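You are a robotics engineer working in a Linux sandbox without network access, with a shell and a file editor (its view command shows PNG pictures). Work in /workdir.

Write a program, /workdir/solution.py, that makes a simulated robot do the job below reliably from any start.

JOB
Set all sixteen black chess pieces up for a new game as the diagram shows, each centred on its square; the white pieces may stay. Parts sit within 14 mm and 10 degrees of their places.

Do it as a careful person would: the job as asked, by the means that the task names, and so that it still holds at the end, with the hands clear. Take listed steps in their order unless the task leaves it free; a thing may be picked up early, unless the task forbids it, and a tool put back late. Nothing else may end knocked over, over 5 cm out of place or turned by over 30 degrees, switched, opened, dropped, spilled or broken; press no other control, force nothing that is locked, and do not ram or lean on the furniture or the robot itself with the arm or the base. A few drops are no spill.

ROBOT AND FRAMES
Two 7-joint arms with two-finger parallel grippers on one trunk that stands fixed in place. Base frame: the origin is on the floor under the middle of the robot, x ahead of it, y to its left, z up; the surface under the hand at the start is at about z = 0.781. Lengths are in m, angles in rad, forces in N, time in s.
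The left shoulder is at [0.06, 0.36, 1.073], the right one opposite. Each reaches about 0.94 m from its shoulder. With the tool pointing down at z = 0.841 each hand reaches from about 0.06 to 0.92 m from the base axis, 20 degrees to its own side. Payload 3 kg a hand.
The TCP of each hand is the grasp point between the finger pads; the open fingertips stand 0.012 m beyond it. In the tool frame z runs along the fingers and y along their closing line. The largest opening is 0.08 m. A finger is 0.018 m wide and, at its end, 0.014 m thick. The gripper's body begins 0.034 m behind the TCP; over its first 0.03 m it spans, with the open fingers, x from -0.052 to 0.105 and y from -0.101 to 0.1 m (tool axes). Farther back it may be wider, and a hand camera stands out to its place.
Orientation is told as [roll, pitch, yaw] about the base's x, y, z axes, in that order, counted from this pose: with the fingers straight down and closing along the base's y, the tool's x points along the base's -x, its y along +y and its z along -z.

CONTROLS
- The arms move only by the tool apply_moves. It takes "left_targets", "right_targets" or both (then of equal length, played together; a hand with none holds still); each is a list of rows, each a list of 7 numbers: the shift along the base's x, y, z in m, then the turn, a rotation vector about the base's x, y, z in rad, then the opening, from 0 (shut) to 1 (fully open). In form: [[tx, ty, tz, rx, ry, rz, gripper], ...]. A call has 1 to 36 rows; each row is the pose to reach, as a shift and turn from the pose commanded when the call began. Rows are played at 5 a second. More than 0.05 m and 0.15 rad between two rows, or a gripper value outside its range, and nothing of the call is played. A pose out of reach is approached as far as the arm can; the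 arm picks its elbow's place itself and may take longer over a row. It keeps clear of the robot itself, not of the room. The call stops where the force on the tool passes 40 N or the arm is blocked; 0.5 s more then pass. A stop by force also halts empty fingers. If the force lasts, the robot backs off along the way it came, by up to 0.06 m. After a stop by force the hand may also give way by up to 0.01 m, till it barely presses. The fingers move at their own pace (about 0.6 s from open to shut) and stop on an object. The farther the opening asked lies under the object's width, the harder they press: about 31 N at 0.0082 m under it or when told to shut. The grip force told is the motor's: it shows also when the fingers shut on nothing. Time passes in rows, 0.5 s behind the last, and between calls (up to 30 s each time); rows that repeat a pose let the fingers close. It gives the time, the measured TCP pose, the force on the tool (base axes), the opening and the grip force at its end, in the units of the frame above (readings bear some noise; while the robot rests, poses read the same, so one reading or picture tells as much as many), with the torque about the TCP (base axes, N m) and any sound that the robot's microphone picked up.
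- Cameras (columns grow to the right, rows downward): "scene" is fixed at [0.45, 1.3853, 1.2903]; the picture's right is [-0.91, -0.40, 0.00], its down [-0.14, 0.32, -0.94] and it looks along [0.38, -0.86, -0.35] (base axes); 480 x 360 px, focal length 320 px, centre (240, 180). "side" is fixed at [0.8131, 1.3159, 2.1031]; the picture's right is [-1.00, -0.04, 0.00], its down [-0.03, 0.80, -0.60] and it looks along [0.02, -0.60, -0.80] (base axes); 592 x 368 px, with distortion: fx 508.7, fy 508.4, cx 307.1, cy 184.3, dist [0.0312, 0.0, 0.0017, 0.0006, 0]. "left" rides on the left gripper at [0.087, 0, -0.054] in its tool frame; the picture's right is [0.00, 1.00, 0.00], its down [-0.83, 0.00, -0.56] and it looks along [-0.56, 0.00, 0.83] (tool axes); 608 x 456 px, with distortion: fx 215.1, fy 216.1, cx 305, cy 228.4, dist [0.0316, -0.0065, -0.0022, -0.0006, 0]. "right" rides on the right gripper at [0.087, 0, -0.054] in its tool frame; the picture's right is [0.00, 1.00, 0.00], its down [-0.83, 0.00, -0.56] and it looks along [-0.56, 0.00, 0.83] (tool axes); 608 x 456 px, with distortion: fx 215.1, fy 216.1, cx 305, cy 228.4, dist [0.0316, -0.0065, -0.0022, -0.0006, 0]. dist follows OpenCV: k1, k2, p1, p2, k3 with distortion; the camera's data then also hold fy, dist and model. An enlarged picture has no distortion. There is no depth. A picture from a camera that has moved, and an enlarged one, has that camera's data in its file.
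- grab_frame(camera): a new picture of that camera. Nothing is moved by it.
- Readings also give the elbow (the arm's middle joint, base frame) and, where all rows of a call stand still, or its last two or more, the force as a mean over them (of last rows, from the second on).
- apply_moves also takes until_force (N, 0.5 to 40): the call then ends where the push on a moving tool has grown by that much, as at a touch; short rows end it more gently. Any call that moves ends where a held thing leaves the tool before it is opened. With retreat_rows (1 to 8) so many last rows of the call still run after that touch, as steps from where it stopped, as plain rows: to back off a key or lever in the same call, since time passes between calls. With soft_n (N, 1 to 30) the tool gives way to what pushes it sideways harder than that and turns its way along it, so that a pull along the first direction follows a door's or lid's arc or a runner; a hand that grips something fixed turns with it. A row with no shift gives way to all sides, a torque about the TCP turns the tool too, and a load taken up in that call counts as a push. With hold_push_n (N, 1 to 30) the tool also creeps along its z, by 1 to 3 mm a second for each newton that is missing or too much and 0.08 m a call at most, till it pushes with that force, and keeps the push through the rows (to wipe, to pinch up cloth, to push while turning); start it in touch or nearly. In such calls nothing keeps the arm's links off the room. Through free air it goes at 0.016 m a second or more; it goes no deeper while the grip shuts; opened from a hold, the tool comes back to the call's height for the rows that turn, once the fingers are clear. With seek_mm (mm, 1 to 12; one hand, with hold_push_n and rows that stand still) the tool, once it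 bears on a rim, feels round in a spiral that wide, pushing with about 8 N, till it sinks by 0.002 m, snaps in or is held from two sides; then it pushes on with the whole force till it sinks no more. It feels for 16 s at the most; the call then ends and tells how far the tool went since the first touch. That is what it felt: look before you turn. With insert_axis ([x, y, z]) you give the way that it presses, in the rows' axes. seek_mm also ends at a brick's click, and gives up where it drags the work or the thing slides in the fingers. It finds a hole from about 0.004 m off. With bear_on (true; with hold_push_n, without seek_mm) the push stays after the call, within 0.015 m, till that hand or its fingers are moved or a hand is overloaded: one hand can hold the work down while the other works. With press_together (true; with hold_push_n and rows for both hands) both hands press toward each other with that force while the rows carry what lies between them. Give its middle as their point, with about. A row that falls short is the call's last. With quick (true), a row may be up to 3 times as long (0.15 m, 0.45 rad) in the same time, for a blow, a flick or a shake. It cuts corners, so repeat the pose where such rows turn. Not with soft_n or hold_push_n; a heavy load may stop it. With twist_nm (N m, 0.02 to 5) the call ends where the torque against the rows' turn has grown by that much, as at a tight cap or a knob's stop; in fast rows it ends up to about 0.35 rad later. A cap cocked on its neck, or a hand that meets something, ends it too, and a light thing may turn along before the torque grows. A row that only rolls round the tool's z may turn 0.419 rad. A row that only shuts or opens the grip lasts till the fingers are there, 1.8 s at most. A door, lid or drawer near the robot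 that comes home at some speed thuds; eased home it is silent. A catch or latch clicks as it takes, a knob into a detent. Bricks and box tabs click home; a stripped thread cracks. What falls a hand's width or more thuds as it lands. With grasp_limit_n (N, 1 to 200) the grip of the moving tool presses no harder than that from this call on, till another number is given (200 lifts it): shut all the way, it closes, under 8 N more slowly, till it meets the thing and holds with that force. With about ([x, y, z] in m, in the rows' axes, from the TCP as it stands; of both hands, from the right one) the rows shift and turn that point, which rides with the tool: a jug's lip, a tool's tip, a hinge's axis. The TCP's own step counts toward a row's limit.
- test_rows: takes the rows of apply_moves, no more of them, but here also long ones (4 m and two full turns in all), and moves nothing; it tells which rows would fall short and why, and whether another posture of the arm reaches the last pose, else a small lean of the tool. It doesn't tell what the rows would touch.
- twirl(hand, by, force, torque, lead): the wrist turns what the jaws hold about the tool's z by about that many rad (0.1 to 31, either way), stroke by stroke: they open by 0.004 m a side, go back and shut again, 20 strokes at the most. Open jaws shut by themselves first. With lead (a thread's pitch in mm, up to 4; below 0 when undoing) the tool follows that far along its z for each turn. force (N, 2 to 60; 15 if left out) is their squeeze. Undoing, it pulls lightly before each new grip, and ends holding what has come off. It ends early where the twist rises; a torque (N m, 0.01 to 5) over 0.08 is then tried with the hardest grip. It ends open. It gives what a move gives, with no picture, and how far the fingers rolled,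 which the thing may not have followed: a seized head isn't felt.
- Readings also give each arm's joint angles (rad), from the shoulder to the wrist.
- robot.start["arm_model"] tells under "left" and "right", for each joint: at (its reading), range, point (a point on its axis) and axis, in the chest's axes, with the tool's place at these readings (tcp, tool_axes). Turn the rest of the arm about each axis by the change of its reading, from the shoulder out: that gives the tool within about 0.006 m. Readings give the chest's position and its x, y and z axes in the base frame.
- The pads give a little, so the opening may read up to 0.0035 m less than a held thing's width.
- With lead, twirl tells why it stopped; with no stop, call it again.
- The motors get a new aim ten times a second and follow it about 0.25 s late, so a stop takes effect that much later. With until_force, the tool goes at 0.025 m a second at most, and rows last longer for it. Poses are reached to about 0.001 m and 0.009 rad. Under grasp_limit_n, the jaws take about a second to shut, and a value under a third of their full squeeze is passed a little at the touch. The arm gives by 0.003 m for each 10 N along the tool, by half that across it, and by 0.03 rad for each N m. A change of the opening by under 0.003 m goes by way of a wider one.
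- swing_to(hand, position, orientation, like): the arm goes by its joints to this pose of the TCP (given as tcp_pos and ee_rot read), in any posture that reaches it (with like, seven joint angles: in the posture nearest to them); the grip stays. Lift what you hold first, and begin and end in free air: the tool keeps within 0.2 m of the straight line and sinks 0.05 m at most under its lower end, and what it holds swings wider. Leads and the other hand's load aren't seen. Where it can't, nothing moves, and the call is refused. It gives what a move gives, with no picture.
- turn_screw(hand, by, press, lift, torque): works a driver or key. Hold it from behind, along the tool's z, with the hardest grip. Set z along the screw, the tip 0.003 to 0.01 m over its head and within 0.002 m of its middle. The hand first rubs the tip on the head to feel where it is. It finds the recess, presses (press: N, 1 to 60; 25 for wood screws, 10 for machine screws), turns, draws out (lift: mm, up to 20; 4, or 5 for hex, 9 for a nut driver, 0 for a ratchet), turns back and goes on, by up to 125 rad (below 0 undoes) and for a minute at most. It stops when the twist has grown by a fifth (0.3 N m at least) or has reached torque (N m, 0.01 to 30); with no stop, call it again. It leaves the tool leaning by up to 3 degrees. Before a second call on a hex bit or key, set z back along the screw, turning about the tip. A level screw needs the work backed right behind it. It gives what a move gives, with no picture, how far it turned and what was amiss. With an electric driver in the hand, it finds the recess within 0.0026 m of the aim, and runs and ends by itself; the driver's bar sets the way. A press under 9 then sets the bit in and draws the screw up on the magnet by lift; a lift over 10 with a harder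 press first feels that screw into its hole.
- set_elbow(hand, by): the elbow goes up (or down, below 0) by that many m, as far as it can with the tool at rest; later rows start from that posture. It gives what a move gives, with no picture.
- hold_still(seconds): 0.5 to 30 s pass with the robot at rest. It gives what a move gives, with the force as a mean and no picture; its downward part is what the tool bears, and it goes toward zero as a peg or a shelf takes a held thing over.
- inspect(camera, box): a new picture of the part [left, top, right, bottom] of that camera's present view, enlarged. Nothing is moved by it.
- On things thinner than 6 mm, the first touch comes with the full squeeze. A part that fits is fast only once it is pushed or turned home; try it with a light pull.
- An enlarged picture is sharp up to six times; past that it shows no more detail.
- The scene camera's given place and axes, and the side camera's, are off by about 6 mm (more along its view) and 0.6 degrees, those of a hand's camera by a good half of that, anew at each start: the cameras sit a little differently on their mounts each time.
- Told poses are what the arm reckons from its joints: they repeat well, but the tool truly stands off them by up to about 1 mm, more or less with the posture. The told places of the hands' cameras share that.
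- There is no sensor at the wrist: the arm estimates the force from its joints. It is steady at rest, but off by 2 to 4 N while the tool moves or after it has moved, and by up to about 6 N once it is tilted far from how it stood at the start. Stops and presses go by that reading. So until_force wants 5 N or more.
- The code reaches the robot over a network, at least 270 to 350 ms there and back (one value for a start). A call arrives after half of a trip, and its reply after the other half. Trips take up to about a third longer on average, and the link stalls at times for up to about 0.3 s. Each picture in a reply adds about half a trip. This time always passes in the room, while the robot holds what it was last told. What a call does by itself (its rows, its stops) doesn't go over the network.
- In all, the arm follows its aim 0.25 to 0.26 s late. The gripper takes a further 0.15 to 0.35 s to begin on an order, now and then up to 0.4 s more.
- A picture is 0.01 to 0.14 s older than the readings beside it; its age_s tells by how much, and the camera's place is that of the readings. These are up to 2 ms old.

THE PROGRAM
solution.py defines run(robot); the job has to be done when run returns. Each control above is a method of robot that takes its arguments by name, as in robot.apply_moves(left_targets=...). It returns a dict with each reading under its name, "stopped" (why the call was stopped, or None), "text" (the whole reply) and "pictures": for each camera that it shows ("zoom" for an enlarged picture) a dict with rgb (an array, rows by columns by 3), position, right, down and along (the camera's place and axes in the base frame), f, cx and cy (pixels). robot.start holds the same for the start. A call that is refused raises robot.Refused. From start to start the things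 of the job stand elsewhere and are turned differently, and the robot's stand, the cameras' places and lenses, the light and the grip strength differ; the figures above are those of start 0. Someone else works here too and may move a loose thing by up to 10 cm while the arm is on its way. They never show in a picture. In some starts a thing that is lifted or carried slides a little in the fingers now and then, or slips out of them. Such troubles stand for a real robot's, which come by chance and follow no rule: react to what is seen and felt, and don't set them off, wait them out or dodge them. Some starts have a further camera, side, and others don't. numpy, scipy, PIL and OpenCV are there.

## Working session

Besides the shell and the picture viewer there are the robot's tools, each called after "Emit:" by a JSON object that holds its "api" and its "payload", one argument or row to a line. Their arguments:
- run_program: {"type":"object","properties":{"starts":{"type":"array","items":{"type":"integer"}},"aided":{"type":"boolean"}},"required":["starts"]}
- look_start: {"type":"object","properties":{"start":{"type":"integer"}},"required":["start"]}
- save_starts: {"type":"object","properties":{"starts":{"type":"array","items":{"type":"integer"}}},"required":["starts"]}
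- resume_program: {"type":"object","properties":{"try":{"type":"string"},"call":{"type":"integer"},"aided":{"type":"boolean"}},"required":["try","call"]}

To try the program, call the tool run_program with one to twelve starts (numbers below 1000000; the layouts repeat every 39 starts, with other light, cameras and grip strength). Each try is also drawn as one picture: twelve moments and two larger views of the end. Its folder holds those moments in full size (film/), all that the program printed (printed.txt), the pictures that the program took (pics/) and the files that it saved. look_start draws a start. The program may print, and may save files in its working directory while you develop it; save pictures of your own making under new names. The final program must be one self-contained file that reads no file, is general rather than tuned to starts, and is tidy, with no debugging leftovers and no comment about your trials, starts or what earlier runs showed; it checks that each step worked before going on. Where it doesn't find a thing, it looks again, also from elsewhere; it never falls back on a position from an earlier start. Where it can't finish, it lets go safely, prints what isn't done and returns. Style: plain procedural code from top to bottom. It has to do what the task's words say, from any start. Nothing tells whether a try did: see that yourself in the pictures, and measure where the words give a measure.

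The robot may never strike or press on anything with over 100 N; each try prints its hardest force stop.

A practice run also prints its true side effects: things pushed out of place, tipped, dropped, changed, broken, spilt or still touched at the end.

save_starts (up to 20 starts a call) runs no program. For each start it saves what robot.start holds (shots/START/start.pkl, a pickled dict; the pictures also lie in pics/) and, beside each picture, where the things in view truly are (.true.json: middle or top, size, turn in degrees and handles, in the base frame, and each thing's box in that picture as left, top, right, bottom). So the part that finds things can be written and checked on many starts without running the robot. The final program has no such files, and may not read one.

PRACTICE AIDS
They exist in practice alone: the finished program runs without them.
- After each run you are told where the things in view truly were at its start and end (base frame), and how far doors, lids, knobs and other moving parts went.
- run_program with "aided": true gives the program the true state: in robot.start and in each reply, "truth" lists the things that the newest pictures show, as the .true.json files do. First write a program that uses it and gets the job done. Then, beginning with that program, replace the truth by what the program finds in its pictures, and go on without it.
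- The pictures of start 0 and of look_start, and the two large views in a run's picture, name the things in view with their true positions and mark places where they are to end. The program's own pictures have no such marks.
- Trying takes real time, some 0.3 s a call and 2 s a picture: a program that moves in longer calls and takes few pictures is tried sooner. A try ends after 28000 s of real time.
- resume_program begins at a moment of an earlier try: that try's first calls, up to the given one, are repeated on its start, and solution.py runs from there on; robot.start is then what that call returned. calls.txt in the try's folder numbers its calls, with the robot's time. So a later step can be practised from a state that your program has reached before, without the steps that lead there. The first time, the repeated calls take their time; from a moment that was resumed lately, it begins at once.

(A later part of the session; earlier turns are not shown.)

```bash
cd /workdir && cat src/c_shapes.py src/d_detect.py
```

```text
# Each turned shape is a stack of convex parts, listed as (height, radius) in mm.
PROFILES = {
    "pawn": [[(0, 12.5), (6, 12.5), (9, 10.5), (11.5, 6.8)], [(11.5, 6.8), (16, 4.3)], [(16, 4.3), (26, 2.6)],
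             [(25.5, 4), (27, 7.4), (29.5, 3)], [(30, 3), (32.5, 5.7), (37, 7.2), (41.5, 5.5), (44, 1.5)]],
    "rook": [[(0, 14), (6, 14), (10, 12), (15, 9.5)], [(15, 8.4), (40, 6.5)], [(39, 6.5), (42, 8.7), (53, 10)]],
    "knight": [[(0, 14.5), (7, 14.5), (11, 10.5)]],
    "bishop": [[(0, 14), (6, 14), (10, 12), (15, 9.5), (18, 7)], [(18, 7), (25, 4.8), (34, 4)],
               [(33.5, 5), (35, 9.8), (37.5, 5.3)], [(37, 4.6), (44, 6.5), (49, 7.2), (54, 5.8), (60, 2.4)],
               [(60, 2.4), (63, 3.4), (66, 1.5)]],
    "queen": [[(0, 16), (7, 16), (11, 13.5), (15, 10.7), (19, 8)], [(19, 8), (27, 5.3)], [(27, 5.3), (45, 4)],
              [(44, 5), (46, 10.6), (49, 6.3)], [(49, 6), (60, 5.6)], [(58, 5.4), (68, 8.8), (72, 2.5)],
              [(72, 2.3), (74, 2.6), (76, 1.5)]],
    "king": [[(0, 16.5), (8, 16.5), (12, 14), (17, 11.3), (21, 8.5)], [(21, 8.5), (30, 5.6)], [(30, 5.6), (50, 4.4)],
             [(49, 5), (51, 11.2), (54, 6.6)], [(54, 6.2), (63, 5.6)], [(62, 5.5), (72, 8.8), (75.5, 3.5)],
             [(75, 2), (81, 3.5), (86, 2)]],
}
# The knight's body faces +x; its convex parts are listed as (x, height, half thickness) in mm.
KNIGHT_BODY = [
    [(-10, 11, 6), (-5, 11, 10.5), (10, 11, 11), (13.5, 20, 10), (-12, 20, 8.5), (-14, 22, 5), (-13, 35, 6.5), (3, 36, 7)],
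    [(-13, 35, 6.5), (3, 36, 7), (-9, 48, 6.3), (-4, 55, 6), (1, 59, 5.5), (4, 58, 5.5), (6, 51, 6.3)],
    [(2, 38, 7), (5, 52, 6.3), (17, 42, 4.5), (17.5, 36, 5), (13, 32, 5.5)],
]
KINDS = tuple(PROFILES)
# Where a piece is gripped, measured from its foot: when it stands and when it lies.
GRIP_HEIGHT = {"pawn": (0.035, 0.034), "rook": (0.049, 0.048), "knight": (0.050, 0.040),
               "bishop": (0.054, 0.050), "queen": (0.069, 0.066), "king": (0.073, 0.070)}
BACK_RANK = ("rook", "knight", "bishop", "queen", "king", "bishop", "knight", "rook")


def rings(profile, count):
    angles = np.arange(count) * 2 * np.pi / count
    return np.array([(r * np.cos(a), r * np.sin(a), h) for h, r in profile for a in angles]) / 1000


def build_shape(kind):
    """Corner points of the convex parts, and a cloud of surface points, in the piece's own frame."""
    parts = [rings(profile, 14) for profile in PROFILES[kind]]
    cloud = []
    for profile in PROFILES[kind]:
        heights, radii = np.array(profile).T
        levels = np.union1d(heights, np.arange(heights[0], heights[-1], 3.0))
        cloud.append(rings(zip(levels, np.interp(levels, heights, radii)), 24))
    if kind == "knight":
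        for body in KNIGHT_BODY:
            part = np.array([(x, s * t, h) for x, h, t in body for s in (1, -1)]) / 1000
            parts.append(part)
            cloud += [(share * part[:, None] + (1 - share) * part).reshape(-1, 3) for share in (0.1, 0.25, 0.4, 0.5)]
    points = np.vstack(parts)
    return {"points": points, "splits": np.cumsum([len(p) for p in parts])[:-1], "cloud": np.vstack(cloud),
            "height": points[:, 2].max(), "radius": PROFILES[kind][0][0][1] / 1000}


SHAPES = {kind: build_shape(kind) for kind in KINDS}


def surface_z(board, place):
    """Height of what lies under a point: the board, the plate or the table."""
    reach = np.abs(to_board(board, place)[..., :2]).max(-1)
    return board[2] - np.where(reach < BOARD_HALF, 0.0, np.where(reach < PLATE_HALF, BOARD_STEP, TABLE_DROP))


def on_label(x, y):
    """Whether board-frame places are on the strip of tape at the plate's front edge."""
    return (np.abs(x + 0.272) < 0.016) & (np.abs(y) < 0.06)


def piece_axes(heading, tilt, spin):
    """Axes of a piece that is spun about its own axis, then tipped toward a heading."""
    ch, sh, ct, st, cs, ss = (f(a) for a in (heading, tilt, spin) for f in (np.cos, np.sin))
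    return (np.array([[ch, -sh, 0], [sh, ch, 0], [0, 0, 1]]) @ np.array([[ct, 0, st], [0, 1, 0], [-st, 0, ct]])
            @ np.array([[cs, -ss, 0], [ss, cs, 0], [0, 0, 1]]))


def make_piece(kind, colour, foot, heading=0.0, tilt=0.0, spin=0.0):
    return {"kind": kind, "colour": colour, "foot": np.array(foot, float), "axes": piece_axes(heading, tilt, spin)}


def piece_points(piece, which="cloud"):
    return piece["foot"] + SHAPES[piece["kind"]][which] @ piece["axes"].T


def piece_middle(piece):
    return piece["foot"] + piece["axes"][:, 2] * SHAPES[piece["kind"]]["height"] / 2


def tilt_of(piece):
    return np.arccos(np.clip(piece["axes"][2, 2], -1, 1))


def is_lying(piece):
    return tilt_of(piece) > 0.7


def silhouette(view, piece):
    """The window of the picture that a piece covers and its mask there; None if it is out of view."""
    pixels, depth = project(view, piece_points(piece, "points"))
    height, width = view["free"].shape
    left, top = np.maximum(pixels.min(0).astype(int) - 1, 0)
    right, bottom = np.minimum(pixels.max(0).astype(int) + 3, (width, height))
    if right <= left or bottom <= top or depth.min() < 0.02:
        return None
    mask = np.zeros((bottom - top, right - left), np.uint8)
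    corners = np.round((pixels - (left, top)) * 16).astype(np.int32)
    edges = (0, *SHAPES[piece["kind"]]["splits"], len(corners))
    for first, last in zip(edges, edges[1:]):
        cv2.fillConvexPoly(mask, cv2.convexHull(corners[first:last]), 1, cv2.LINE_8, 4)
    return (slice(top, bottom), slice(left, right)), mask


def cover(view, pieces):
    """Mask of the pixels that any of the pieces covers."""
    covered = np.zeros(view["free"].shape, np.uint8)
    for piece in pieces:
        shown = silhouette(view, piece)
        if shown:
            covered[shown[0]] |= shown[1]
    return covered


def ground_points(view, board, drop):
    """Board-frame x and y, and the depth, of what each pixel shows on a level plane below the board's top."""
    place, axes = view["camera"]
    height, width = view["free"].shape
    v, u = np.mgrid[:height, :width].astype(np.float32)
    rays = np.stack([(u - view["cx"]) / view["fx"], (v - view["cy"]) / view["fy"], np.ones_like(u)], -1)
    rays = rays @ (axes @ turn(UP, board[3]))
    eye = to_board(board, place)
    length = (eye[2] + drop) / np.maximum(-rays[..., 2], 1e-3)
    return eye[0] + length * rays[..., 0], eye[1] + length * rays[..., 1], length


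def against_backdrop(levels, mask):
    """Log colours relative to a smooth backdrop, fitted to the lighter of the masked pixels."""
    height, width = mask.shape
    v, u = np.mgrid[-1:1:height * 1j, -1:1:width * 1j].astype(np.float32)
    terms = np.stack([u ** i * v ** j for i in range(4) for j in range(4 - i)], -1)
    rows, values = terms[::4, ::4][mask[::4, ::4]], levels[::4, ::4][mask[::4, ::4]]
    keep = values.mean(1) > np.percentile(values.mean(1), 70) - 0.5
    for limit in (0.25, 0.15, 0.08, 0.06):
        weights = np.linalg.lstsq(rows[keep], values[keep], rcond=1e-4)[0]
        keep = (values - rows @ weights).mean(1) > -limit
    return levels - terms @ weights


def add_evidence(view, board):
    """Per colour, how much each pixel speaks for a piece (+1) or for bare plywood (-1); 0 where it can't tell."""
    top = np.maximum(*np.abs(ground_points(view, board, 0.0)[:2]))
    x, y, depth = ground_points(view, board, BOARD_STEP)
    view["pixel areas"] = (1000 * depth / view["fx"]) ** 2
    low = np.maximum(np.abs(x), np.abs(y))
    plywood = view["free"] & (low < PLATE_HALF - 0.003)
    view["black"], view["white"] = np.zeros((2, *plywood.shape), np.float32)
    if plywood.sum() < 4000:
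        return
    colours = against_backdrop(np.log(cv2.GaussianBlur(view["rgb"].astype(np.float32), (0, 0), 0.8) + 2), plywood)
    light = colours.mean(2)
    yellow = cv2.GaussianBlur((colours[..., 0] + 3 * colours[..., 1]) / 4 - colours[..., 2], (0, 0), 1.0)
    black = cv2.dilate(np.clip((-light - 5 * yellow - 1.35) / 0.4, -1, 1), np.ones((3, 3)))
    white = np.clip((yellow - 0.08 * light - 0.095) / 0.05, -1, 1)
    rim = (top > BOARD_HALF - 0.002) & (low < BOARD_HALF + 0.003)
    near_black = cv2.dilate((black > 0).astype(np.uint8), np.ones((5, 5))) > 0
    view["black"] = np.where(plywood & ~(rim & (black > 0)) & (white < 0.5), black, 0).astype(np.float32)
    view["white"] = np.where(plywood & ~rim & ~on_label(x, y) & ~near_black, white, 0).astype(np.float32)


def unexplained(views, pieces, colour):
    """The evidence for a colour that the given pieces don't account for."""
    return [view[colour] * (1 - cover(view, pieces)) for view in views]


def pixel_area(view, place):
    """Square millimetres that one pixel spans at a place."""
    return (1000 * (place - view["camera"][0]) @ view["camera"][1][2] / view["fx"]) ** 2


def support(views, maps, piece, absolute=False):
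    """The evidence under a piece's silhouettes, in square millimetres."""
    total = 0.0
    for view, evidence in zip(views, maps):
        shown = silhouette(view, piece)
        if shown:
            patch = evidence[shown[0]]
            weight = view.get("weight") or pixel_area(view, piece["foot"])
            total += weight * float(np.vdot(np.abs(patch) if absolute else patch, shown[1]))
    return total


def purity(views, maps, piece):
    return support(views, maps, piece) / (support(views, maps, piece, True) + 20)


def nudged(piece, way, amount, frame):
    """The piece shifted along an axis of the frame (0-2), turned about one (3-5) or spun about its own (6)."""
    if way < 3:
        return dict(piece, foot=piece["foot"] + amount * frame[:, way])
    height = SHAPES[piece["kind"]]["height"]
    pivot = piece["foot"] + 0.35 * height * piece["axes"][:, 2]
    if way == 6:
        spin = turn(piece["axes"][:, 2], amount / 0.012)
    else:
        spin = turn(frame[:, way - 3], amount / (0.45 * height))
    return dict(piece, foot=pivot + spin @ (piece["foot"] - pivot), axes=spin @ piece["axes"])


def refine(views, maps, piece, ways, steps=(0.003, 0.0015, 0.0007, 0.0003), frame=np.eye(3)):
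    """Climb to the pose with the most support; gives the piece and its support."""
    views = [dict(view, weight=pixel_area(view, piece["foot"])) for view in views]
    ways = tuple(ways) + ((6,) if piece["kind"] == "knight" else ())
    best = support(views, maps, piece)
    for step in steps:
        for _ in range(6):
            before = best
            for way in ways:
                for sign in (1, -1):
                    trial = nudged(piece, way, sign * step, frame)
                    gain = support(views, maps, trial)
                    if gain > best:
                        piece, best = trial, gain
                        break
            if best == before:
                break
    return piece, best


def best_fit(fits):
    return max(fits, key=lambda fit: fit[1])


def standing_fits(views, maps, seed, colour):
    fits = {}
    for kind in KINDS:
        spins = np.arange(8) * np.pi / 4 if kind == "knight" else [0.0]
        trials = [make_piece(kind, colour, seed, spin=spin) for spin in spins]
        trials.sort(key=lambda trial: -support(views, maps, trial))
        fits[kind] = best_fit(refine(views, maps, trial, (0, 1), (0.003, 0.0015)) for trial in trials[:3])
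        if kind == "pawn":
            seed = fits[kind][0]["foot"]
    return fits


def settled(board, piece):
    """A lying piece, tipped and lowered to where it comes to rest on what is under it."""
    hinge = np.cross(UP, piece["axes"][:, 2])
    weight = piece["foot"] + 0.3 * SHAPES[piece["kind"]]["height"] * piece["axes"][:, 2]
    tips = Rotation.from_rotvec(np.radians(np.arange(-15, 15.1))[:, None] * hinge).as_matrix()
    points = weight + (piece_points(piece)[::2] - weight) @ tips.transpose(0, 2, 1)
    lifts = (surface_z(board, points) - points[..., 2]).max(1)
    best = np.argmin(lifts)
    return dict(piece, foot=weight + tips[best] @ (piece["foot"] - weight) + lifts[best] * UP,
                axes=tips[best] @ piece["axes"])


def lying_piece(board, kind, colour, place, along, heading, spin):
    """A piece on its side, with the point `along` its axis above the given place."""
    piece = make_piece(kind, colour, (0, 0, 0), heading, np.radians(97), spin)
    piece["foot"] = place - along * piece["axes"][:, 2]
    piece["foot"][2] += surface_z(board, place) - piece_points(piece, "points")[:, 2].min()
    return piece


def refine_lying(views, maps, board, piece, steps):
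    for step in steps:
        piece = settled(board, refine(views, maps, piece, (0, 1, 5), (step,))[0])
    return piece, support(views, maps, piece)


def fits_at(views, maps, board, seed, colour):
    """For each kind, the pose near a place, standing or lying, that best explains the evidence, with its support."""
    fits = standing_fits(views, maps, seed, colour)
    standing = max(gain for _, gain in fits.values())
    for kind in KINDS if colour == "black" else ():
        spins = np.radians([90, -90]) if kind == "knight" else [0.0]
        spots = (0.006, 0.45 * SHAPES[kind]["height"], 0.8 * SHAPES[kind]["height"])
        trials = [lying_piece(board, kind, colour, seed, along, heading, spin)
                  for along in spots for heading in np.arange(12) * np.pi / 6 for spin in spins]
        gains = np.array([support(views, maps, trial) for trial in trials])
        for index in np.argsort(-gains)[:3]:
            if gains[index] > 0.45 * standing:
                fit = refine_lying(views, maps, board, trials[index], (0.005, 0.0025, 0.0012))
                fits[kind] = best_fit([fits[kind], fit])
    return fits


def seed_places(views, maps, board, far):
    """Places where the views agree that something of a piece is just above the ground, best first."""
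    xs, ys = np.arange(-PLATE_HALF, far, 0.002), np.arange(-PLATE_HALF, PLATE_HALF, 0.002)
    grid = to_base(board, np.stack([*np.meshgrid(xs, ys, indexing="ij"), np.zeros((len(xs), len(ys)))], -1))
    grid[..., 2] = surface_z(board, grid)
    votes = np.array([sample(evidence, project(view, grid + 0.007 * UP)[0]) for view, evidence in zip(views, maps)])
    score = cv2.GaussianBlur(votes.sum(0) / (np.abs(votes).sum(0) + 0.7), (0, 0), 2.5)
    peaks = (score == cv2.dilate(score, np.ones((9, 9)))) & (score > 0.15)
    return grid[peaks][np.argsort(-score[peaks])]


def axis_points(piece):
    return piece["foot"] + np.linspace(0.005, SHAPES[piece["kind"]]["height"], 8)[:, None] * piece["axes"][:, 2]


def overlaps(piece, other):
    return np.linalg.norm(axis_points(piece)[:, None] - axis_points(other), axis=2).min() < 0.015


def find_pieces(views, board, colour, known, far):
    """The pieces of a colour that the views show besides the known ones, each with its fits by kind."""
    found, tried = [], []
    for _ in range(2):
        maps = unexplained(views, known + [piece for piece, _ in found], colour)
        for seed in seed_places(views, maps, board, far):
            if any(np.linalg.norm(seed - other) < 0.005 for other in tried):
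                continue
            tried.append(seed)
            probe = make_piece("pawn", colour, seed)
            if support(views, maps, probe, True) < 400 or purity(views, maps, probe) < -0.35:
                continue
            fits = fits_at(views, maps, board, seed, colour)
            piece, gain = best_fit(fits.values())
            if gain > 450 and purity(views, maps, piece) > 0.35 and not any(
                    overlaps(piece, other) for other in known + [other for other, _ in found]):
                found.append((piece, fits))
                maps = [evidence * (1 - cover(view, [piece])) for view, evidence in zip(views, maps)]
    return found


def polished(views, maps, board, piece):
    """The best pose near a piece's; one that stands is only taken to lean where that fits clearly better."""
    facings = [piece] + [dict(piece, axes=piece["axes"] @ turn(UP, np.pi))] * (piece["kind"] == "knight")
    if is_lying(piece):
        return best_fit(refine_lying(views, maps, board, facing, (0.0025, 0.0015, 0.0007)) for facing in facings)
    straight = best_fit(refine(views, maps, facing, (0, 1)) for facing in facings)
    leaning = refine(views, maps, straight[0], (0, 1, 3, 4), (0.0015, 0.0007))
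    return leaning if leaning[1] > 1.04 * straight[1] and 0.1 < tilt_of(leaning[0]) < 0.35 else straight


def name_black_pieces(views, board, found):
    """The found pieces, given the kinds of a full set in the way that fits the views best."""
    slots = BACK_RANK + ("pawn",) * 8
    pieces = [piece for piece, _ in found]
    fits = []
    for index, (_, rough) in enumerate(found):
        maps = unexplained(views, pieces[:index] + pieces[index + 1:], "black")
        top = max(gain for _, gain in rough.values())
        fits.append({kind: polished(views, maps, board, piece) if gain > 0.6 * top else (piece, support(views, maps, piece))
                     for kind, (piece, gain) in rough.items()})
    gains = np.array([[fit[kind][1] for kind in slots] for fit in fits]).reshape(len(fits), len(slots))
    return [fits[i][slots[j]][0] for i, j in zip(*linear_sum_assignment(gains, maximize=True))]


def stray_area(view, pieces):
    """Size in square millimetres of the largest black patch that none of the pieces accounts for."""
    stray = (view["black"] > 0.9) & (cv2.dilate(cover(view, pieces), np.ones((15, 15))) == 0)
    stray = cv2.morphologyEx(stray.astype(np.uint8), cv2.MORPH_OPEN, np.ones((5, 5)))
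    count, labels = cv2.connectedComponents(stray)
    return max(np.bincount(labels.ravel(), view["pixel areas"].ravel())[1:count], default=0.0)
```

```bash
cd /workdir && cat src/e_arm.py src/f_plan.py
```

```text
def unit(vectors):
    return vectors / np.maximum(np.linalg.norm(vectors, axis=-1, keepdims=True), 1e-9)


def dot(a, b):
    return (a * b).sum(-1)


def across(vectors, directions):
    return unit(vectors - dot(vectors, directions)[..., None] * directions)


def bearing(hand, place):
    return np.arctan2(place[..., 1] - SIDE[hand] * SHOULDER[1], place[..., 0] - SHOULDER[0])


def hand_pose(job, hand):
    """The hand's present pose as (x, y, z, yaw, lean), with the yaw wound as the last joint is."""
    place, axes = tool_pose(job, hand)
    rough = bearing(hand, place) + SIDE[hand] * job["reading"][hand + "_joint angles"][6]
    yaw = np.arctan2(-axes[0, 1], axes[1, 1])
    return np.array([*place, rough + wrapped(yaw - rough), np.arctan2(-axes[2, 0], -axes[2, 2])])


def arm_posture(hand, poses):
    """For poses (x, y, z, yaw, lean) with the elbow up: the wrist's place, its reach and the last three joints."""
    shoulder = SHOULDER * (1, SIDE[hand], 1)
    axes = tool_axes(poses[..., 3], poses[..., 4])
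    fingers = axes[..., 2]
    flange = poses[..., :3] - FLANGE_LENGTH * fingers
    offset = across(flange - shoulder, fingers)
    for _ in range(6):
        wrist = flange - WRIST_OFFSET * offset
        stretch = np.linalg.norm(wrist - shoulder, axis=-1)
        cosine = (stretch ** 2 + FOREARM ** 2 - UPPER_ARM ** 2) / (2 * stretch * FOREARM)
        dip = (np.arccos(np.clip(cosine, -1, 1)) + FOREARM_BEND)[..., None]
        outward = unit(wrist - shoulder)
        forearm = np.cos(dip) * outward + np.sin(dip) * across(-UP, outward)
        offset = across(forearm, fingers)
    roll = np.arccos(np.clip(dot(unit(np.cross(UP, outward)), unit(np.cross(forearm, fingers))), -1, 1))
    bend = np.arccos(np.clip(dot(forearm, fingers), -1, 1))
    rough = SIDE[hand] * (poses[..., 3] - bearing(hand, poses))
    twist = np.arctan2(-SIDE[hand] * dot(offset, axes[..., 1]), -dot(offset, axes[..., 0]))
    return wrist, stretch, roll, bend, rough + wrapped(twist - rough)


def ramp(value, easy, limit):
    """0 up to the easy value, rising to 1 at the limit, and endless past it."""
    share = np.maximum((value - easy) / (limit - easy), 0)
    return np.where(share > 1, np.inf, share ** 2)


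def strain(hand, poses, terrain):
    """How awkward poses are for an arm; endless where it can't take them or its wrist would come too low."""
    wrist, stretch, roll, bend, twist = arm_posture(hand, poses)
    room = wrist[..., 2] - look_up(terrain["wide"], wrist[..., 0], wrist[..., 1]) - 0.05 * np.sin(roll)
    return (2 * ramp(stretch, 0.67, 0.712) + ramp(roll, 0.7, 1.7) + 2 * ramp(bend, 0.8, 0.35)
            + ramp(twist, 1.0, 1.85) + ramp(twist, -2.5, -3.4) + ramp(room, 0.11, 0.075))


def look_up(image, x, y):
    """Values of a height map at base-frame places."""
    u, v = (np.reshape((a - low) / CELL, (-1, np.shape(a)[-1] if np.ndim(a) else 1)).astype(np.float32)
            for a, low in ((y, MAP_CORNER[1]), (x, MAP_CORNER[0])))
    return cv2.remap(image, u, v, cv2.INTER_NEAREST, borderMode=cv2.BORDER_REPLICATE).reshape(np.shape(x))


def disc(radius):
    return cv2.getStructuringElement(cv2.MORPH_ELLIPSE, (2 * round(radius / CELL) + 1,) * 2)


def bare_ground(board):
    """Height map of the board, the plate and the table, raised where other things stand about."""
    cells = np.stack([*np.mgrid[:MAP_SIZE[0], :MAP_SIZE[1]], np.zeros(MAP_SIZE)], -1) * CELL + (*MAP_CORNER, 0)
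    x, y, _ = np.moveaxis(to_board(board, cells), -1, 0)
    beside = np.abs(y) - PLATE_HALF
    zones = [(x > PLATE_HALF - 0.02, 0.4), ((x > 0.135) & (beside > -0.005), 0.11), (x > 0.168, 0.09),
             (beside > 0.06, 0.045), (beside > 0.02, 0.025), (on_label(x, y), 0.001 - BOARD_STEP)]
    ground = np.select([zone for zone, _ in zones], [board[2] + rise for _, rise in zones], surface_z(board, cells))
    return cv2.dilate(ground.astype(np.float32), disc(0.002))


def terrain_of(job, pieces):
    """Height maps of the ground with some pieces, grown by each of the margins, and a widely grown one for the wrist."""
    tops = np.zeros(MAP_SIZE, np.float32)
    for piece in pieces:
        points = piece_points(piece)
        cells = np.round((points[:, :2] - MAP_CORNER) / CELL).astype(int)
        np.maximum.at(tops, tuple(np.clip(cells, 0, np.array(MAP_SIZE) - 1).T), points[:, 2])
    maps = [np.maximum(job["ground"], cv2.dilate(tops, disc(margin)) + np.float32(margin)) for margin in MARGINS]
    return {"maps": maps, "wide": cv2.dilate(maps[0], np.ones((65, 65), np.uint8))}


def others(job, piece):
    return [other for other in job["pieces"] if other is not piece]


def underside(points):
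    """The lowest and outermost of the points over each cell of a coarse grid."""
    points = points[np.argsort(points[:, 2] - 0.3 * np.hypot(points[:, 0], points[:, 1]))]
    cells = np.round(points[:, :2] / 0.005) @ (1000, 1)
    return points[np.unique(cells, return_index=True)[1]].astype(np.float32)


@functools.lru_cache(None)
def hand_underside(gap_mm, lean_degrees):
    """Underside of the hand about its TCP at a heading of zero; all but the fingers get some slack."""
    parts = []
    for index, box in enumerate(hand_boxes(gap_mm / 1000)):
        ticks = [np.linspace(low, high, int((high - low) / 0.004) + 2) for low, high in box.T]
        points = np.stack(np.meshgrid(*ticks), -1).reshape(-1, 3) @ tool_axes(0, np.radians(lean_degrees)).T
        parts.append(points - 0.004 * UP * (index < 6))
    points = underside(np.vstack(parts))
    return points[points[:, 2] < 0.12]


def outline(gap, lean, load=None):
    """Underside of the hand, and of a piece that is given in the tool's frame."""
    points = hand_underside(round(1000 * gap), round(np.degrees(lean)))
    if load is None:
        return points
    return np.vstack([points, underside(piece_points(load) @ tool_axes(0, lean).T)])


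def needed_height(image, points, poses):
    """For each pose, the lowest TCP height at which the points stay above a height map."""
    x, y, _, yaw, _ = poses.astype(np.float32).T[..., None]
    cos, sin = np.cos(yaw), np.sin(yaw)
    heights = look_up(image, x + cos * points[:, 0] - sin * points[:, 1], y + sin * points[:, 0] + cos * points[:, 1])
    return (heights - points[:, 2]).max(1)


def pose_costs(hand, poses, points, terrain):
    """Cost of coming straight down into poses: the arm's strain, and how close the hand gets to things."""
    costs = strain(hand, poses, terrain) + strain(hand, poses + (0, 0, 0.09, 0, 0), terrain)
    usable = np.isfinite(costs)
    if usable.any():
        for image, penalty in zip(terrain["maps"], (np.inf, 2.5, 1.0)):
            blocked = needed_height(image, points, poses[usable]) > poses[usable, 2] + 0.0005
            costs[usable] += np.where(blocked, penalty, 0)
    return costs + (poses[:, 4] / 0.6) ** 2


def in_frame(piece, place, axes):
    """The piece as seen from a frame, such as the tool's."""
    return dict(piece, foot=(piece["foot"] - place) @ axes, axes=axes.T @ piece["axes"])


def from_frame(load, place, axes):
    return dict(load, foot=place + axes @ load["foot"], axes=axes @ load["axes"])


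def frame_of(pose):
    return pose[:3], tool_axes(pose[3], pose[4])


def azimuth(vector):
    return np.arctan2(vector[1], vector[0])


def grip_span(load, reach=0.0):
    """From where to where along the closing line a piece in the tool's frame lies between the pads, or near them."""
    x, y, z = piece_points(load).T
    between = y[(np.abs(x) < 0.009 + reach) & (z < 0.012 + reach) & (z > -0.008 - 4 * reach)]
    return np.array([between.min(), between.max()] if len(between) else [0.0, 0.0])


def opening_for(piece, pose):
    slack = 0.020 if is_lying(piece) else 0.014
    return 2 * np.abs(grip_span(in_frame(piece, *frame_of(pose)), 0.003)).max() + slack


def standing_grips(piece):
    """Groups of poses that take a standing piece by its head; those of a group hold it alike."""
    place = piece["foot"] + GRIP_HEIGHT[piece["kind"]][0] * piece["axes"][:, 2]
    groups = [YAWS]
    if piece["kind"] == "knight":
        groups = azimuth(piece["axes"][:, 0]) + np.pi * np.array([[-2, 0, 2], [-1, 1, 3]])
    return [np.array([(*place, yaw, lean) for yaw in yaws]) for yaws in groups for lean in np.radians(LEANS)]


def lying_grips(job, piece):
    """Groups of poses that take a lying piece by its head or its base, with the hand just clear of the ground."""
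    groups = []
    heading = azimuth(piece["axes"][:, 2])
    choices = [(GRIP_HEIGHT[piece["kind"]][1], lean) for lean in LYING_LEANS] + [(0.004, lean) for lean in LEANS[:5]]
    for (along, lean), flip in itertools.product(choices, (0, 1)):
        place = piece["foot"] + along * piece["axes"][:, 2]
        poses = np.array([(*place, heading + (2 * k + flip) * np.pi, np.radians(lean) * (2 * flip - 1))
                          for k in (-1, 0, 1)])
        poses[:, :3] += grip_span(in_frame(piece, *frame_of(poses[0]))).mean() * frame_of(poses[0])[1][:, 1]
        points = outline(opening_for(piece, poses[0]), poses[0, 4])
        poses[:, 2] = max(place[2], needed_height(job["ground"], points, poses[:1])[0] + 0.0015)
        sideways, _, depth = (place - poses[0, :3]) @ frame_of(poses[0])[1]
        if abs(sideways) < 0.0075 and depth < 0.009:
            groups.append(poses)
    return groups


def ways_to_take(job, piece, terrain):
    """The groups of grips that either hand can reach, with their costs and the opening, the cheapest first."""
    ways = []
    for poses in lying_grips(job, piece) if is_lying(piece) else standing_grips(piece):
        opening = opening_for(piece, poses[0])
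        for hand in HANDS:
            costs = pose_costs(hand, poses, outline(opening, poses[0, 4]), terrain) + setbacks(job, hand, poses)
            costs += 0.15 * np.abs(poses[:, 3] - hand_pose(job, hand)[3]) + 0.5 * (hand != job["working"])
            if np.isfinite(costs.min()):
                ways.append({"hand": hand, "poses": poses, "costs": costs, "opening": opening})
    return sorted(ways, key=lambda way: way["costs"].min())


def setbacks(job, hand, poses):
    """Extra cost of poses near those that have already gone wrong."""
    costs = np.zeros(len(poses))
    for other_hand, pose in job["failures"]:
        costs += 3.0 * (other_hand == hand) * (np.abs(poses - pose) < (0.015, 0.015, 0.03, 0.4, 0.12)).all(1)
    return costs


def resting_poses(board, load, spot, yaws, lean):
    """Poses that rest a held piece on the ground, with its foot (or, if it lies, its middle) at a spot."""
    level = from_frame(load, np.zeros(3), tool_axes(0, lean))
    anchor = piece_middle(level) if is_lying(level) else level["foot"]
    x = spot[0] - np.cos(yaws) * anchor[0] + np.sin(yaws) * anchor[1]
    y = spot[1] - np.sin(yaws) * anchor[0] - np.cos(yaws) * anchor[1]
    z = surface_z(board, spot) - piece_points(level, "points")[:, 2].min() + 0.0003
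    return np.stack(np.broadcast_arrays(x, y, z, yaws, lean), -1)


def upright_lean(load):
    """The lean of the tool at which a held piece stands straight."""
    return np.arctan2(-load["axes"][0, 2], -load["axes"][2, 2])


def best_move(job, piece, ways, spot, terrain, goal):
    """Cheapest way to bring a piece to a spot, to "stand", to stand "square" (a knight facing left) or to "lie"."""
    best = None
    for way in ways:
        if best and way["costs"].min() > best["cost"]:
            break
        hand, takes = way["hand"], way["poses"]
        load = in_frame(piece, *frame_of(takes[0]))
        leans = [(takes[0, 4], 0.0)]
        if goal != "lie" and is_lying(piece):
            upright = upright_lean(load)
            leans = [(upright - np.sign(upright) * short, 4 * short) for short in (0.0, 0.12, 0.22)]
        yaws = YAWS
        level = tool_axes(0, leans[0][0]) @ load["axes"]
        if goal == "lie":
            yaws = job["board"][3] + np.radians([-495, -225, -135, 135, 225, 495]) - azimuth(level[:, 2])
        elif goal == "square" and piece["kind"] == "knight":
            yaws = job["board"][3] + np.pi / 2 - azimuth(level[:, 0]) + 2 * np.pi * np.arange(-1, 2)
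        for lean, extra in leans:
            if abs(lean) > 1.2:
                continue
            puts = resting_poses(job["board"], load, spot, yaws, lean)
            costs = pose_costs(hand, puts, outline(way["opening"], lean, load), terrain) + setbacks(job, hand, puts)
            costs = way["costs"][:, None] + costs + extra + 0.3 * np.abs(takes[:, 3:4] - puts[:, 3])
            i, j = np.unravel_index(np.argmin(costs), costs.shape)
            if costs[i, j] < (best["cost"] if best else np.inf):
                best = {"cost": costs[i, j], "piece": piece, "hand": hand, "take": takes[i], "put": puts[j],
                        "opening": way["opening"], "spot": spot, "goal": goal}
    return dearer(best, 6 * miss(piece, spot) * is_lying(piece))


def outcome(move):
    """The piece as a move leaves it."""
    piece = from_frame(in_frame(move["piece"], *frame_of(move["take"])), *frame_of(move["put"]))
    if move["goal"] == "lie":
        return piece
    return make_piece(piece["kind"], piece["colour"], move["spot"], spin=azimuth(piece["axes"][:, 0]))


def carry_route(hand, start, end, gap, load, terrain):
    """The poses of a route between two poses that keeps a held piece low and goes round other pieces."""
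    shares = np.linspace(0, 1, 49)
    sideways = unit(np.cross(UP, end[:3] - start[:3]))
    detours = np.array(list(itertools.product(np.arange(-5, 6) * 0.022, repeat=2)))
    bends = np.array([np.interp(shares, (0, 0.25, 0.75, 1), (0, *detour, 0)) for detour in detours])
    routes = np.repeat((start + shares[:, None] * (end - start))[None], len(detours), 0)
    routes[..., :3] += bends[..., None] * sideways
    heights = np.full(len(routes), max(start[2], end[2]))
    for stage in np.array_split(np.arange(len(shares)), 1 + int(abs(end[4] - start[4]) / 0.12)):
        points = outline(gap, routes[0, stage, 4].mean(), load)
        needed = needed_height(terrain["maps"][-1], points, routes[:, stage].reshape(-1, 5))
        heights = np.maximum(heights, needed.reshape(len(routes), -1).max(1))
    routes[..., 2] = heights[:, None] + CARRY_LIFT
    lengths = np.linalg.norm(np.diff(routes[..., :2], axis=1), axis=2).sum(1)
    costs = 40 * (heights - max(start[2], end[2])) + 4 * lengths + np.minimum(strain(hand, routes, terrain), 40).max(1) / 2
    best = np.argmin(costs)
    return routes[best, [0, 12, 36, 48]], costs[best]


def squares(board):
    """The kind of piece and the place for each square of the first two ranks; the A file is on the robot's left."""
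    return [(kind, to_base(board, ((rank - 3.5) * PITCH, (3.5 - file) * PITCH, 0)))
            for rank, kinds in enumerate((BACK_RANK, ["pawn"] * 8)) for file, kind in enumerate(kinds)]


def miss(piece, place):
    return np.linalg.norm(piece["foot"][:2] - place[:2])


def unplaced(job):
    """Each black piece that isn't yet standing on a square of its kind, with the square that it is to go to."""
    pieces = [piece for piece in job["pieces"] if piece["colour"] == "black"]
    targets = squares(job["board"])
    costs = np.array([[1e3 if piece["kind"] != kind else miss(piece, place) ** 2 - (miss(piece, place) < 0.02)
                       for kind, place in targets] for piece in pieces]).reshape(len(pieces), len(targets))
    pairs = [(pieces[i], targets[j][1]) for i, j in zip(*linear_sum_assignment(costs))]
    return [(piece, place) for piece, place in pairs if miss(piece, place) > MAX_MISS or tilt_of(piece) > MAX_TILT]


def has_room(job, piece, spot):
    """Whether a piece could stand at a spot without touching another."""
    return all(np.linalg.norm(piece_points(other, "points")[:, :2] - spot[:2], axis=1).min()
               > SHAPES[piece["kind"]]["radius"] + 0.007 for other in others(job, piece))


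def spare_spots(job, piece, square, taken=()):
    """Free places on the front margin and the near ranks where a piece can wait, the handiest first."""
    xs = (-0.255, *((np.arange(4) - 3.5) * PITCH))
    spots = to_base(job["board"], [(x, y, 0) for x in xs for y in (np.arange(6) - 2.5) * PITCH])
    spots[:, 2] = surface_z(job["board"], spots)
    spots = [spot for spot in spots if has_room(job, piece, spot) and miss(piece, spot) > 0.03
             and all(np.linalg.norm(spot - place) > 0.045 for place in (square, *taken))]
    return sorted(spots, key=lambda spot: miss(piece, spot) + 1.5 * np.linalg.norm(spot - square))


def cheapest(moves, count):
    """The cheapest of the first few moves that are possible."""
    return min(itertools.islice(filter(None, moves), count), key=lambda move: move["cost"], default=None)


def dearer(move, extra):
    return move and dict(move, cost=move["cost"] + extra)


def onward(job, move, terrain, spots, goal):
    """The move, with the cost of a second one that takes the piece on to one of the spots; None if there is none."""
    if move is None:
        return None
    piece = outcome(move)
    ways = ways_to_take(job, piece, terrain)
    second = cheapest((best_move(job, piece, ways, spot, terrain, goal) for spot in spots), 6)
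    return second and dearer(move, second["cost"])


def raising_move(job, piece, square):
    """A move that stands a lying piece up, or else lays it where it can be stood up."""
    terrain = terrain_of(job, others(job, piece))
    ways = ways_to_take(job, piece, terrain)
    spots = spare_spots(job, piece, square)
    if piece["kind"] != "knight" and has_room(job, piece, square):
        spots.insert(0, square)
    direct = cheapest((dearer(best_move(job, piece, ways, spot, terrain, "stand"), 1.5 * (spot is not square))
                       for spot in spots), 16)
    if direct and direct["cost"] < 9:
        return direct
    laying = (best_move(job, piece, ways, spot, terrain, "lie") for spot in spots)
    indirect = cheapest((onward(job, move, terrain, spots, "stand") for move in laying), 8)
    return cheapest([direct, dearer(indirect, 3.0)], 2)


def in_the_way(job, piece, move):
    """Whether a piece stands where the hand takes or puts another."""
    image = terrain_of(job, [piece])["maps"][0]
    load = in_frame(move["piece"], *frame_of(move["take"]))
    return any(needed_height(image, outline(move["opening"], pose[4], held), pose[None])[0] > pose[2] + 0.0005
               for pose, held in ((move["take"], None), (move["put"], load)))


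def clearing_move(job, piece, square):
    """A move that takes a standing black piece out of the way of raising a lying one."""
    standing = [other for other in job["pieces"] if other["colour"] == "black" and not is_lying(other)]
    fixed = [other for other in job["pieces"] if not any(other is one for one in standing)]
    plan = raising_move(dict(job, pieces=fixed), piece, square)
    for blocker in [other for other in standing if plan and in_the_way(job, other, plan)]:
        terrain = terrain_of(job, others(job, blocker))
        ways = ways_to_take(job, blocker, terrain)
        goals = [(place, "square") for other, place in unplaced(job) if other is blocker and has_room(job, other, place)]
        goals += [(spot, "stand") for spot in spare_spots(job, blocker, blocker["foot"])]
        for spot, goal in goals:
            move = best_move(job, blocker, ways, spot, terrain, goal)
            if move and not in_the_way(job, outcome(move), plan):
                return move
    return None


def placing_move(job, todo):
    """The easiest move of a standing piece to its square; the back rank is filled first where that can be done."""
    options = []
    for piece, square in todo:
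        if has_room(job, piece, square):
            terrain = terrain_of(job, others(job, piece))
            move = best_move(job, piece, ways_to_take(job, piece, terrain), square, terrain, "square")
            if move:
                options.append((dearer(move, 2.0 * (piece["kind"] == "pawn")), terrain))
    moves = []
    for move, terrain in sorted(options, key=lambda option: option[0]["cost"])[:6]:
        load = in_frame(move["piece"], *frame_of(move["take"]))
        moves.append(dearer(move, carry_route(move["hand"], move["take"], move["put"], move["opening"], load, terrain)[1]))
    return cheapest(moves, 6)


def waiting_move(job, todo):
    """A move of a standing piece to a spare spot, to free a square or to get a better grip from there."""
    wanted = [square for _, square in todo]
    for piece, square in sorted(todo, key=lambda pair: min(miss(pair[0], place) for place in wanted)):
        terrain = terrain_of(job, others(job, piece))
        ways = ways_to_take(job, piece, terrain)
        moves = (best_move(job, piece, ways, spot, terrain, "stand") for spot in spare_spots(job, piece, square, wanted))
        if has_room(job, piece, square):
            moves = (onward(job, move, terrain, [square], "square") for move in moves)
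        move = cheapest(moves, 4)
        if move:
            return move
    return None


def next_move(job):
    """The next thing to do; lying pieces come first, while there is most room."""
    todo = unplaced(job)
    for plan, (piece, square) in itertools.product((raising_move, clearing_move), todo):
        move = is_lying(piece) and plan(job, piece, square)
        if move:
            return move
    standing = [(piece, square) for piece, square in todo if not is_lying(piece)]
    return placing_move(job, standing) or waiting_move(job, standing)
```

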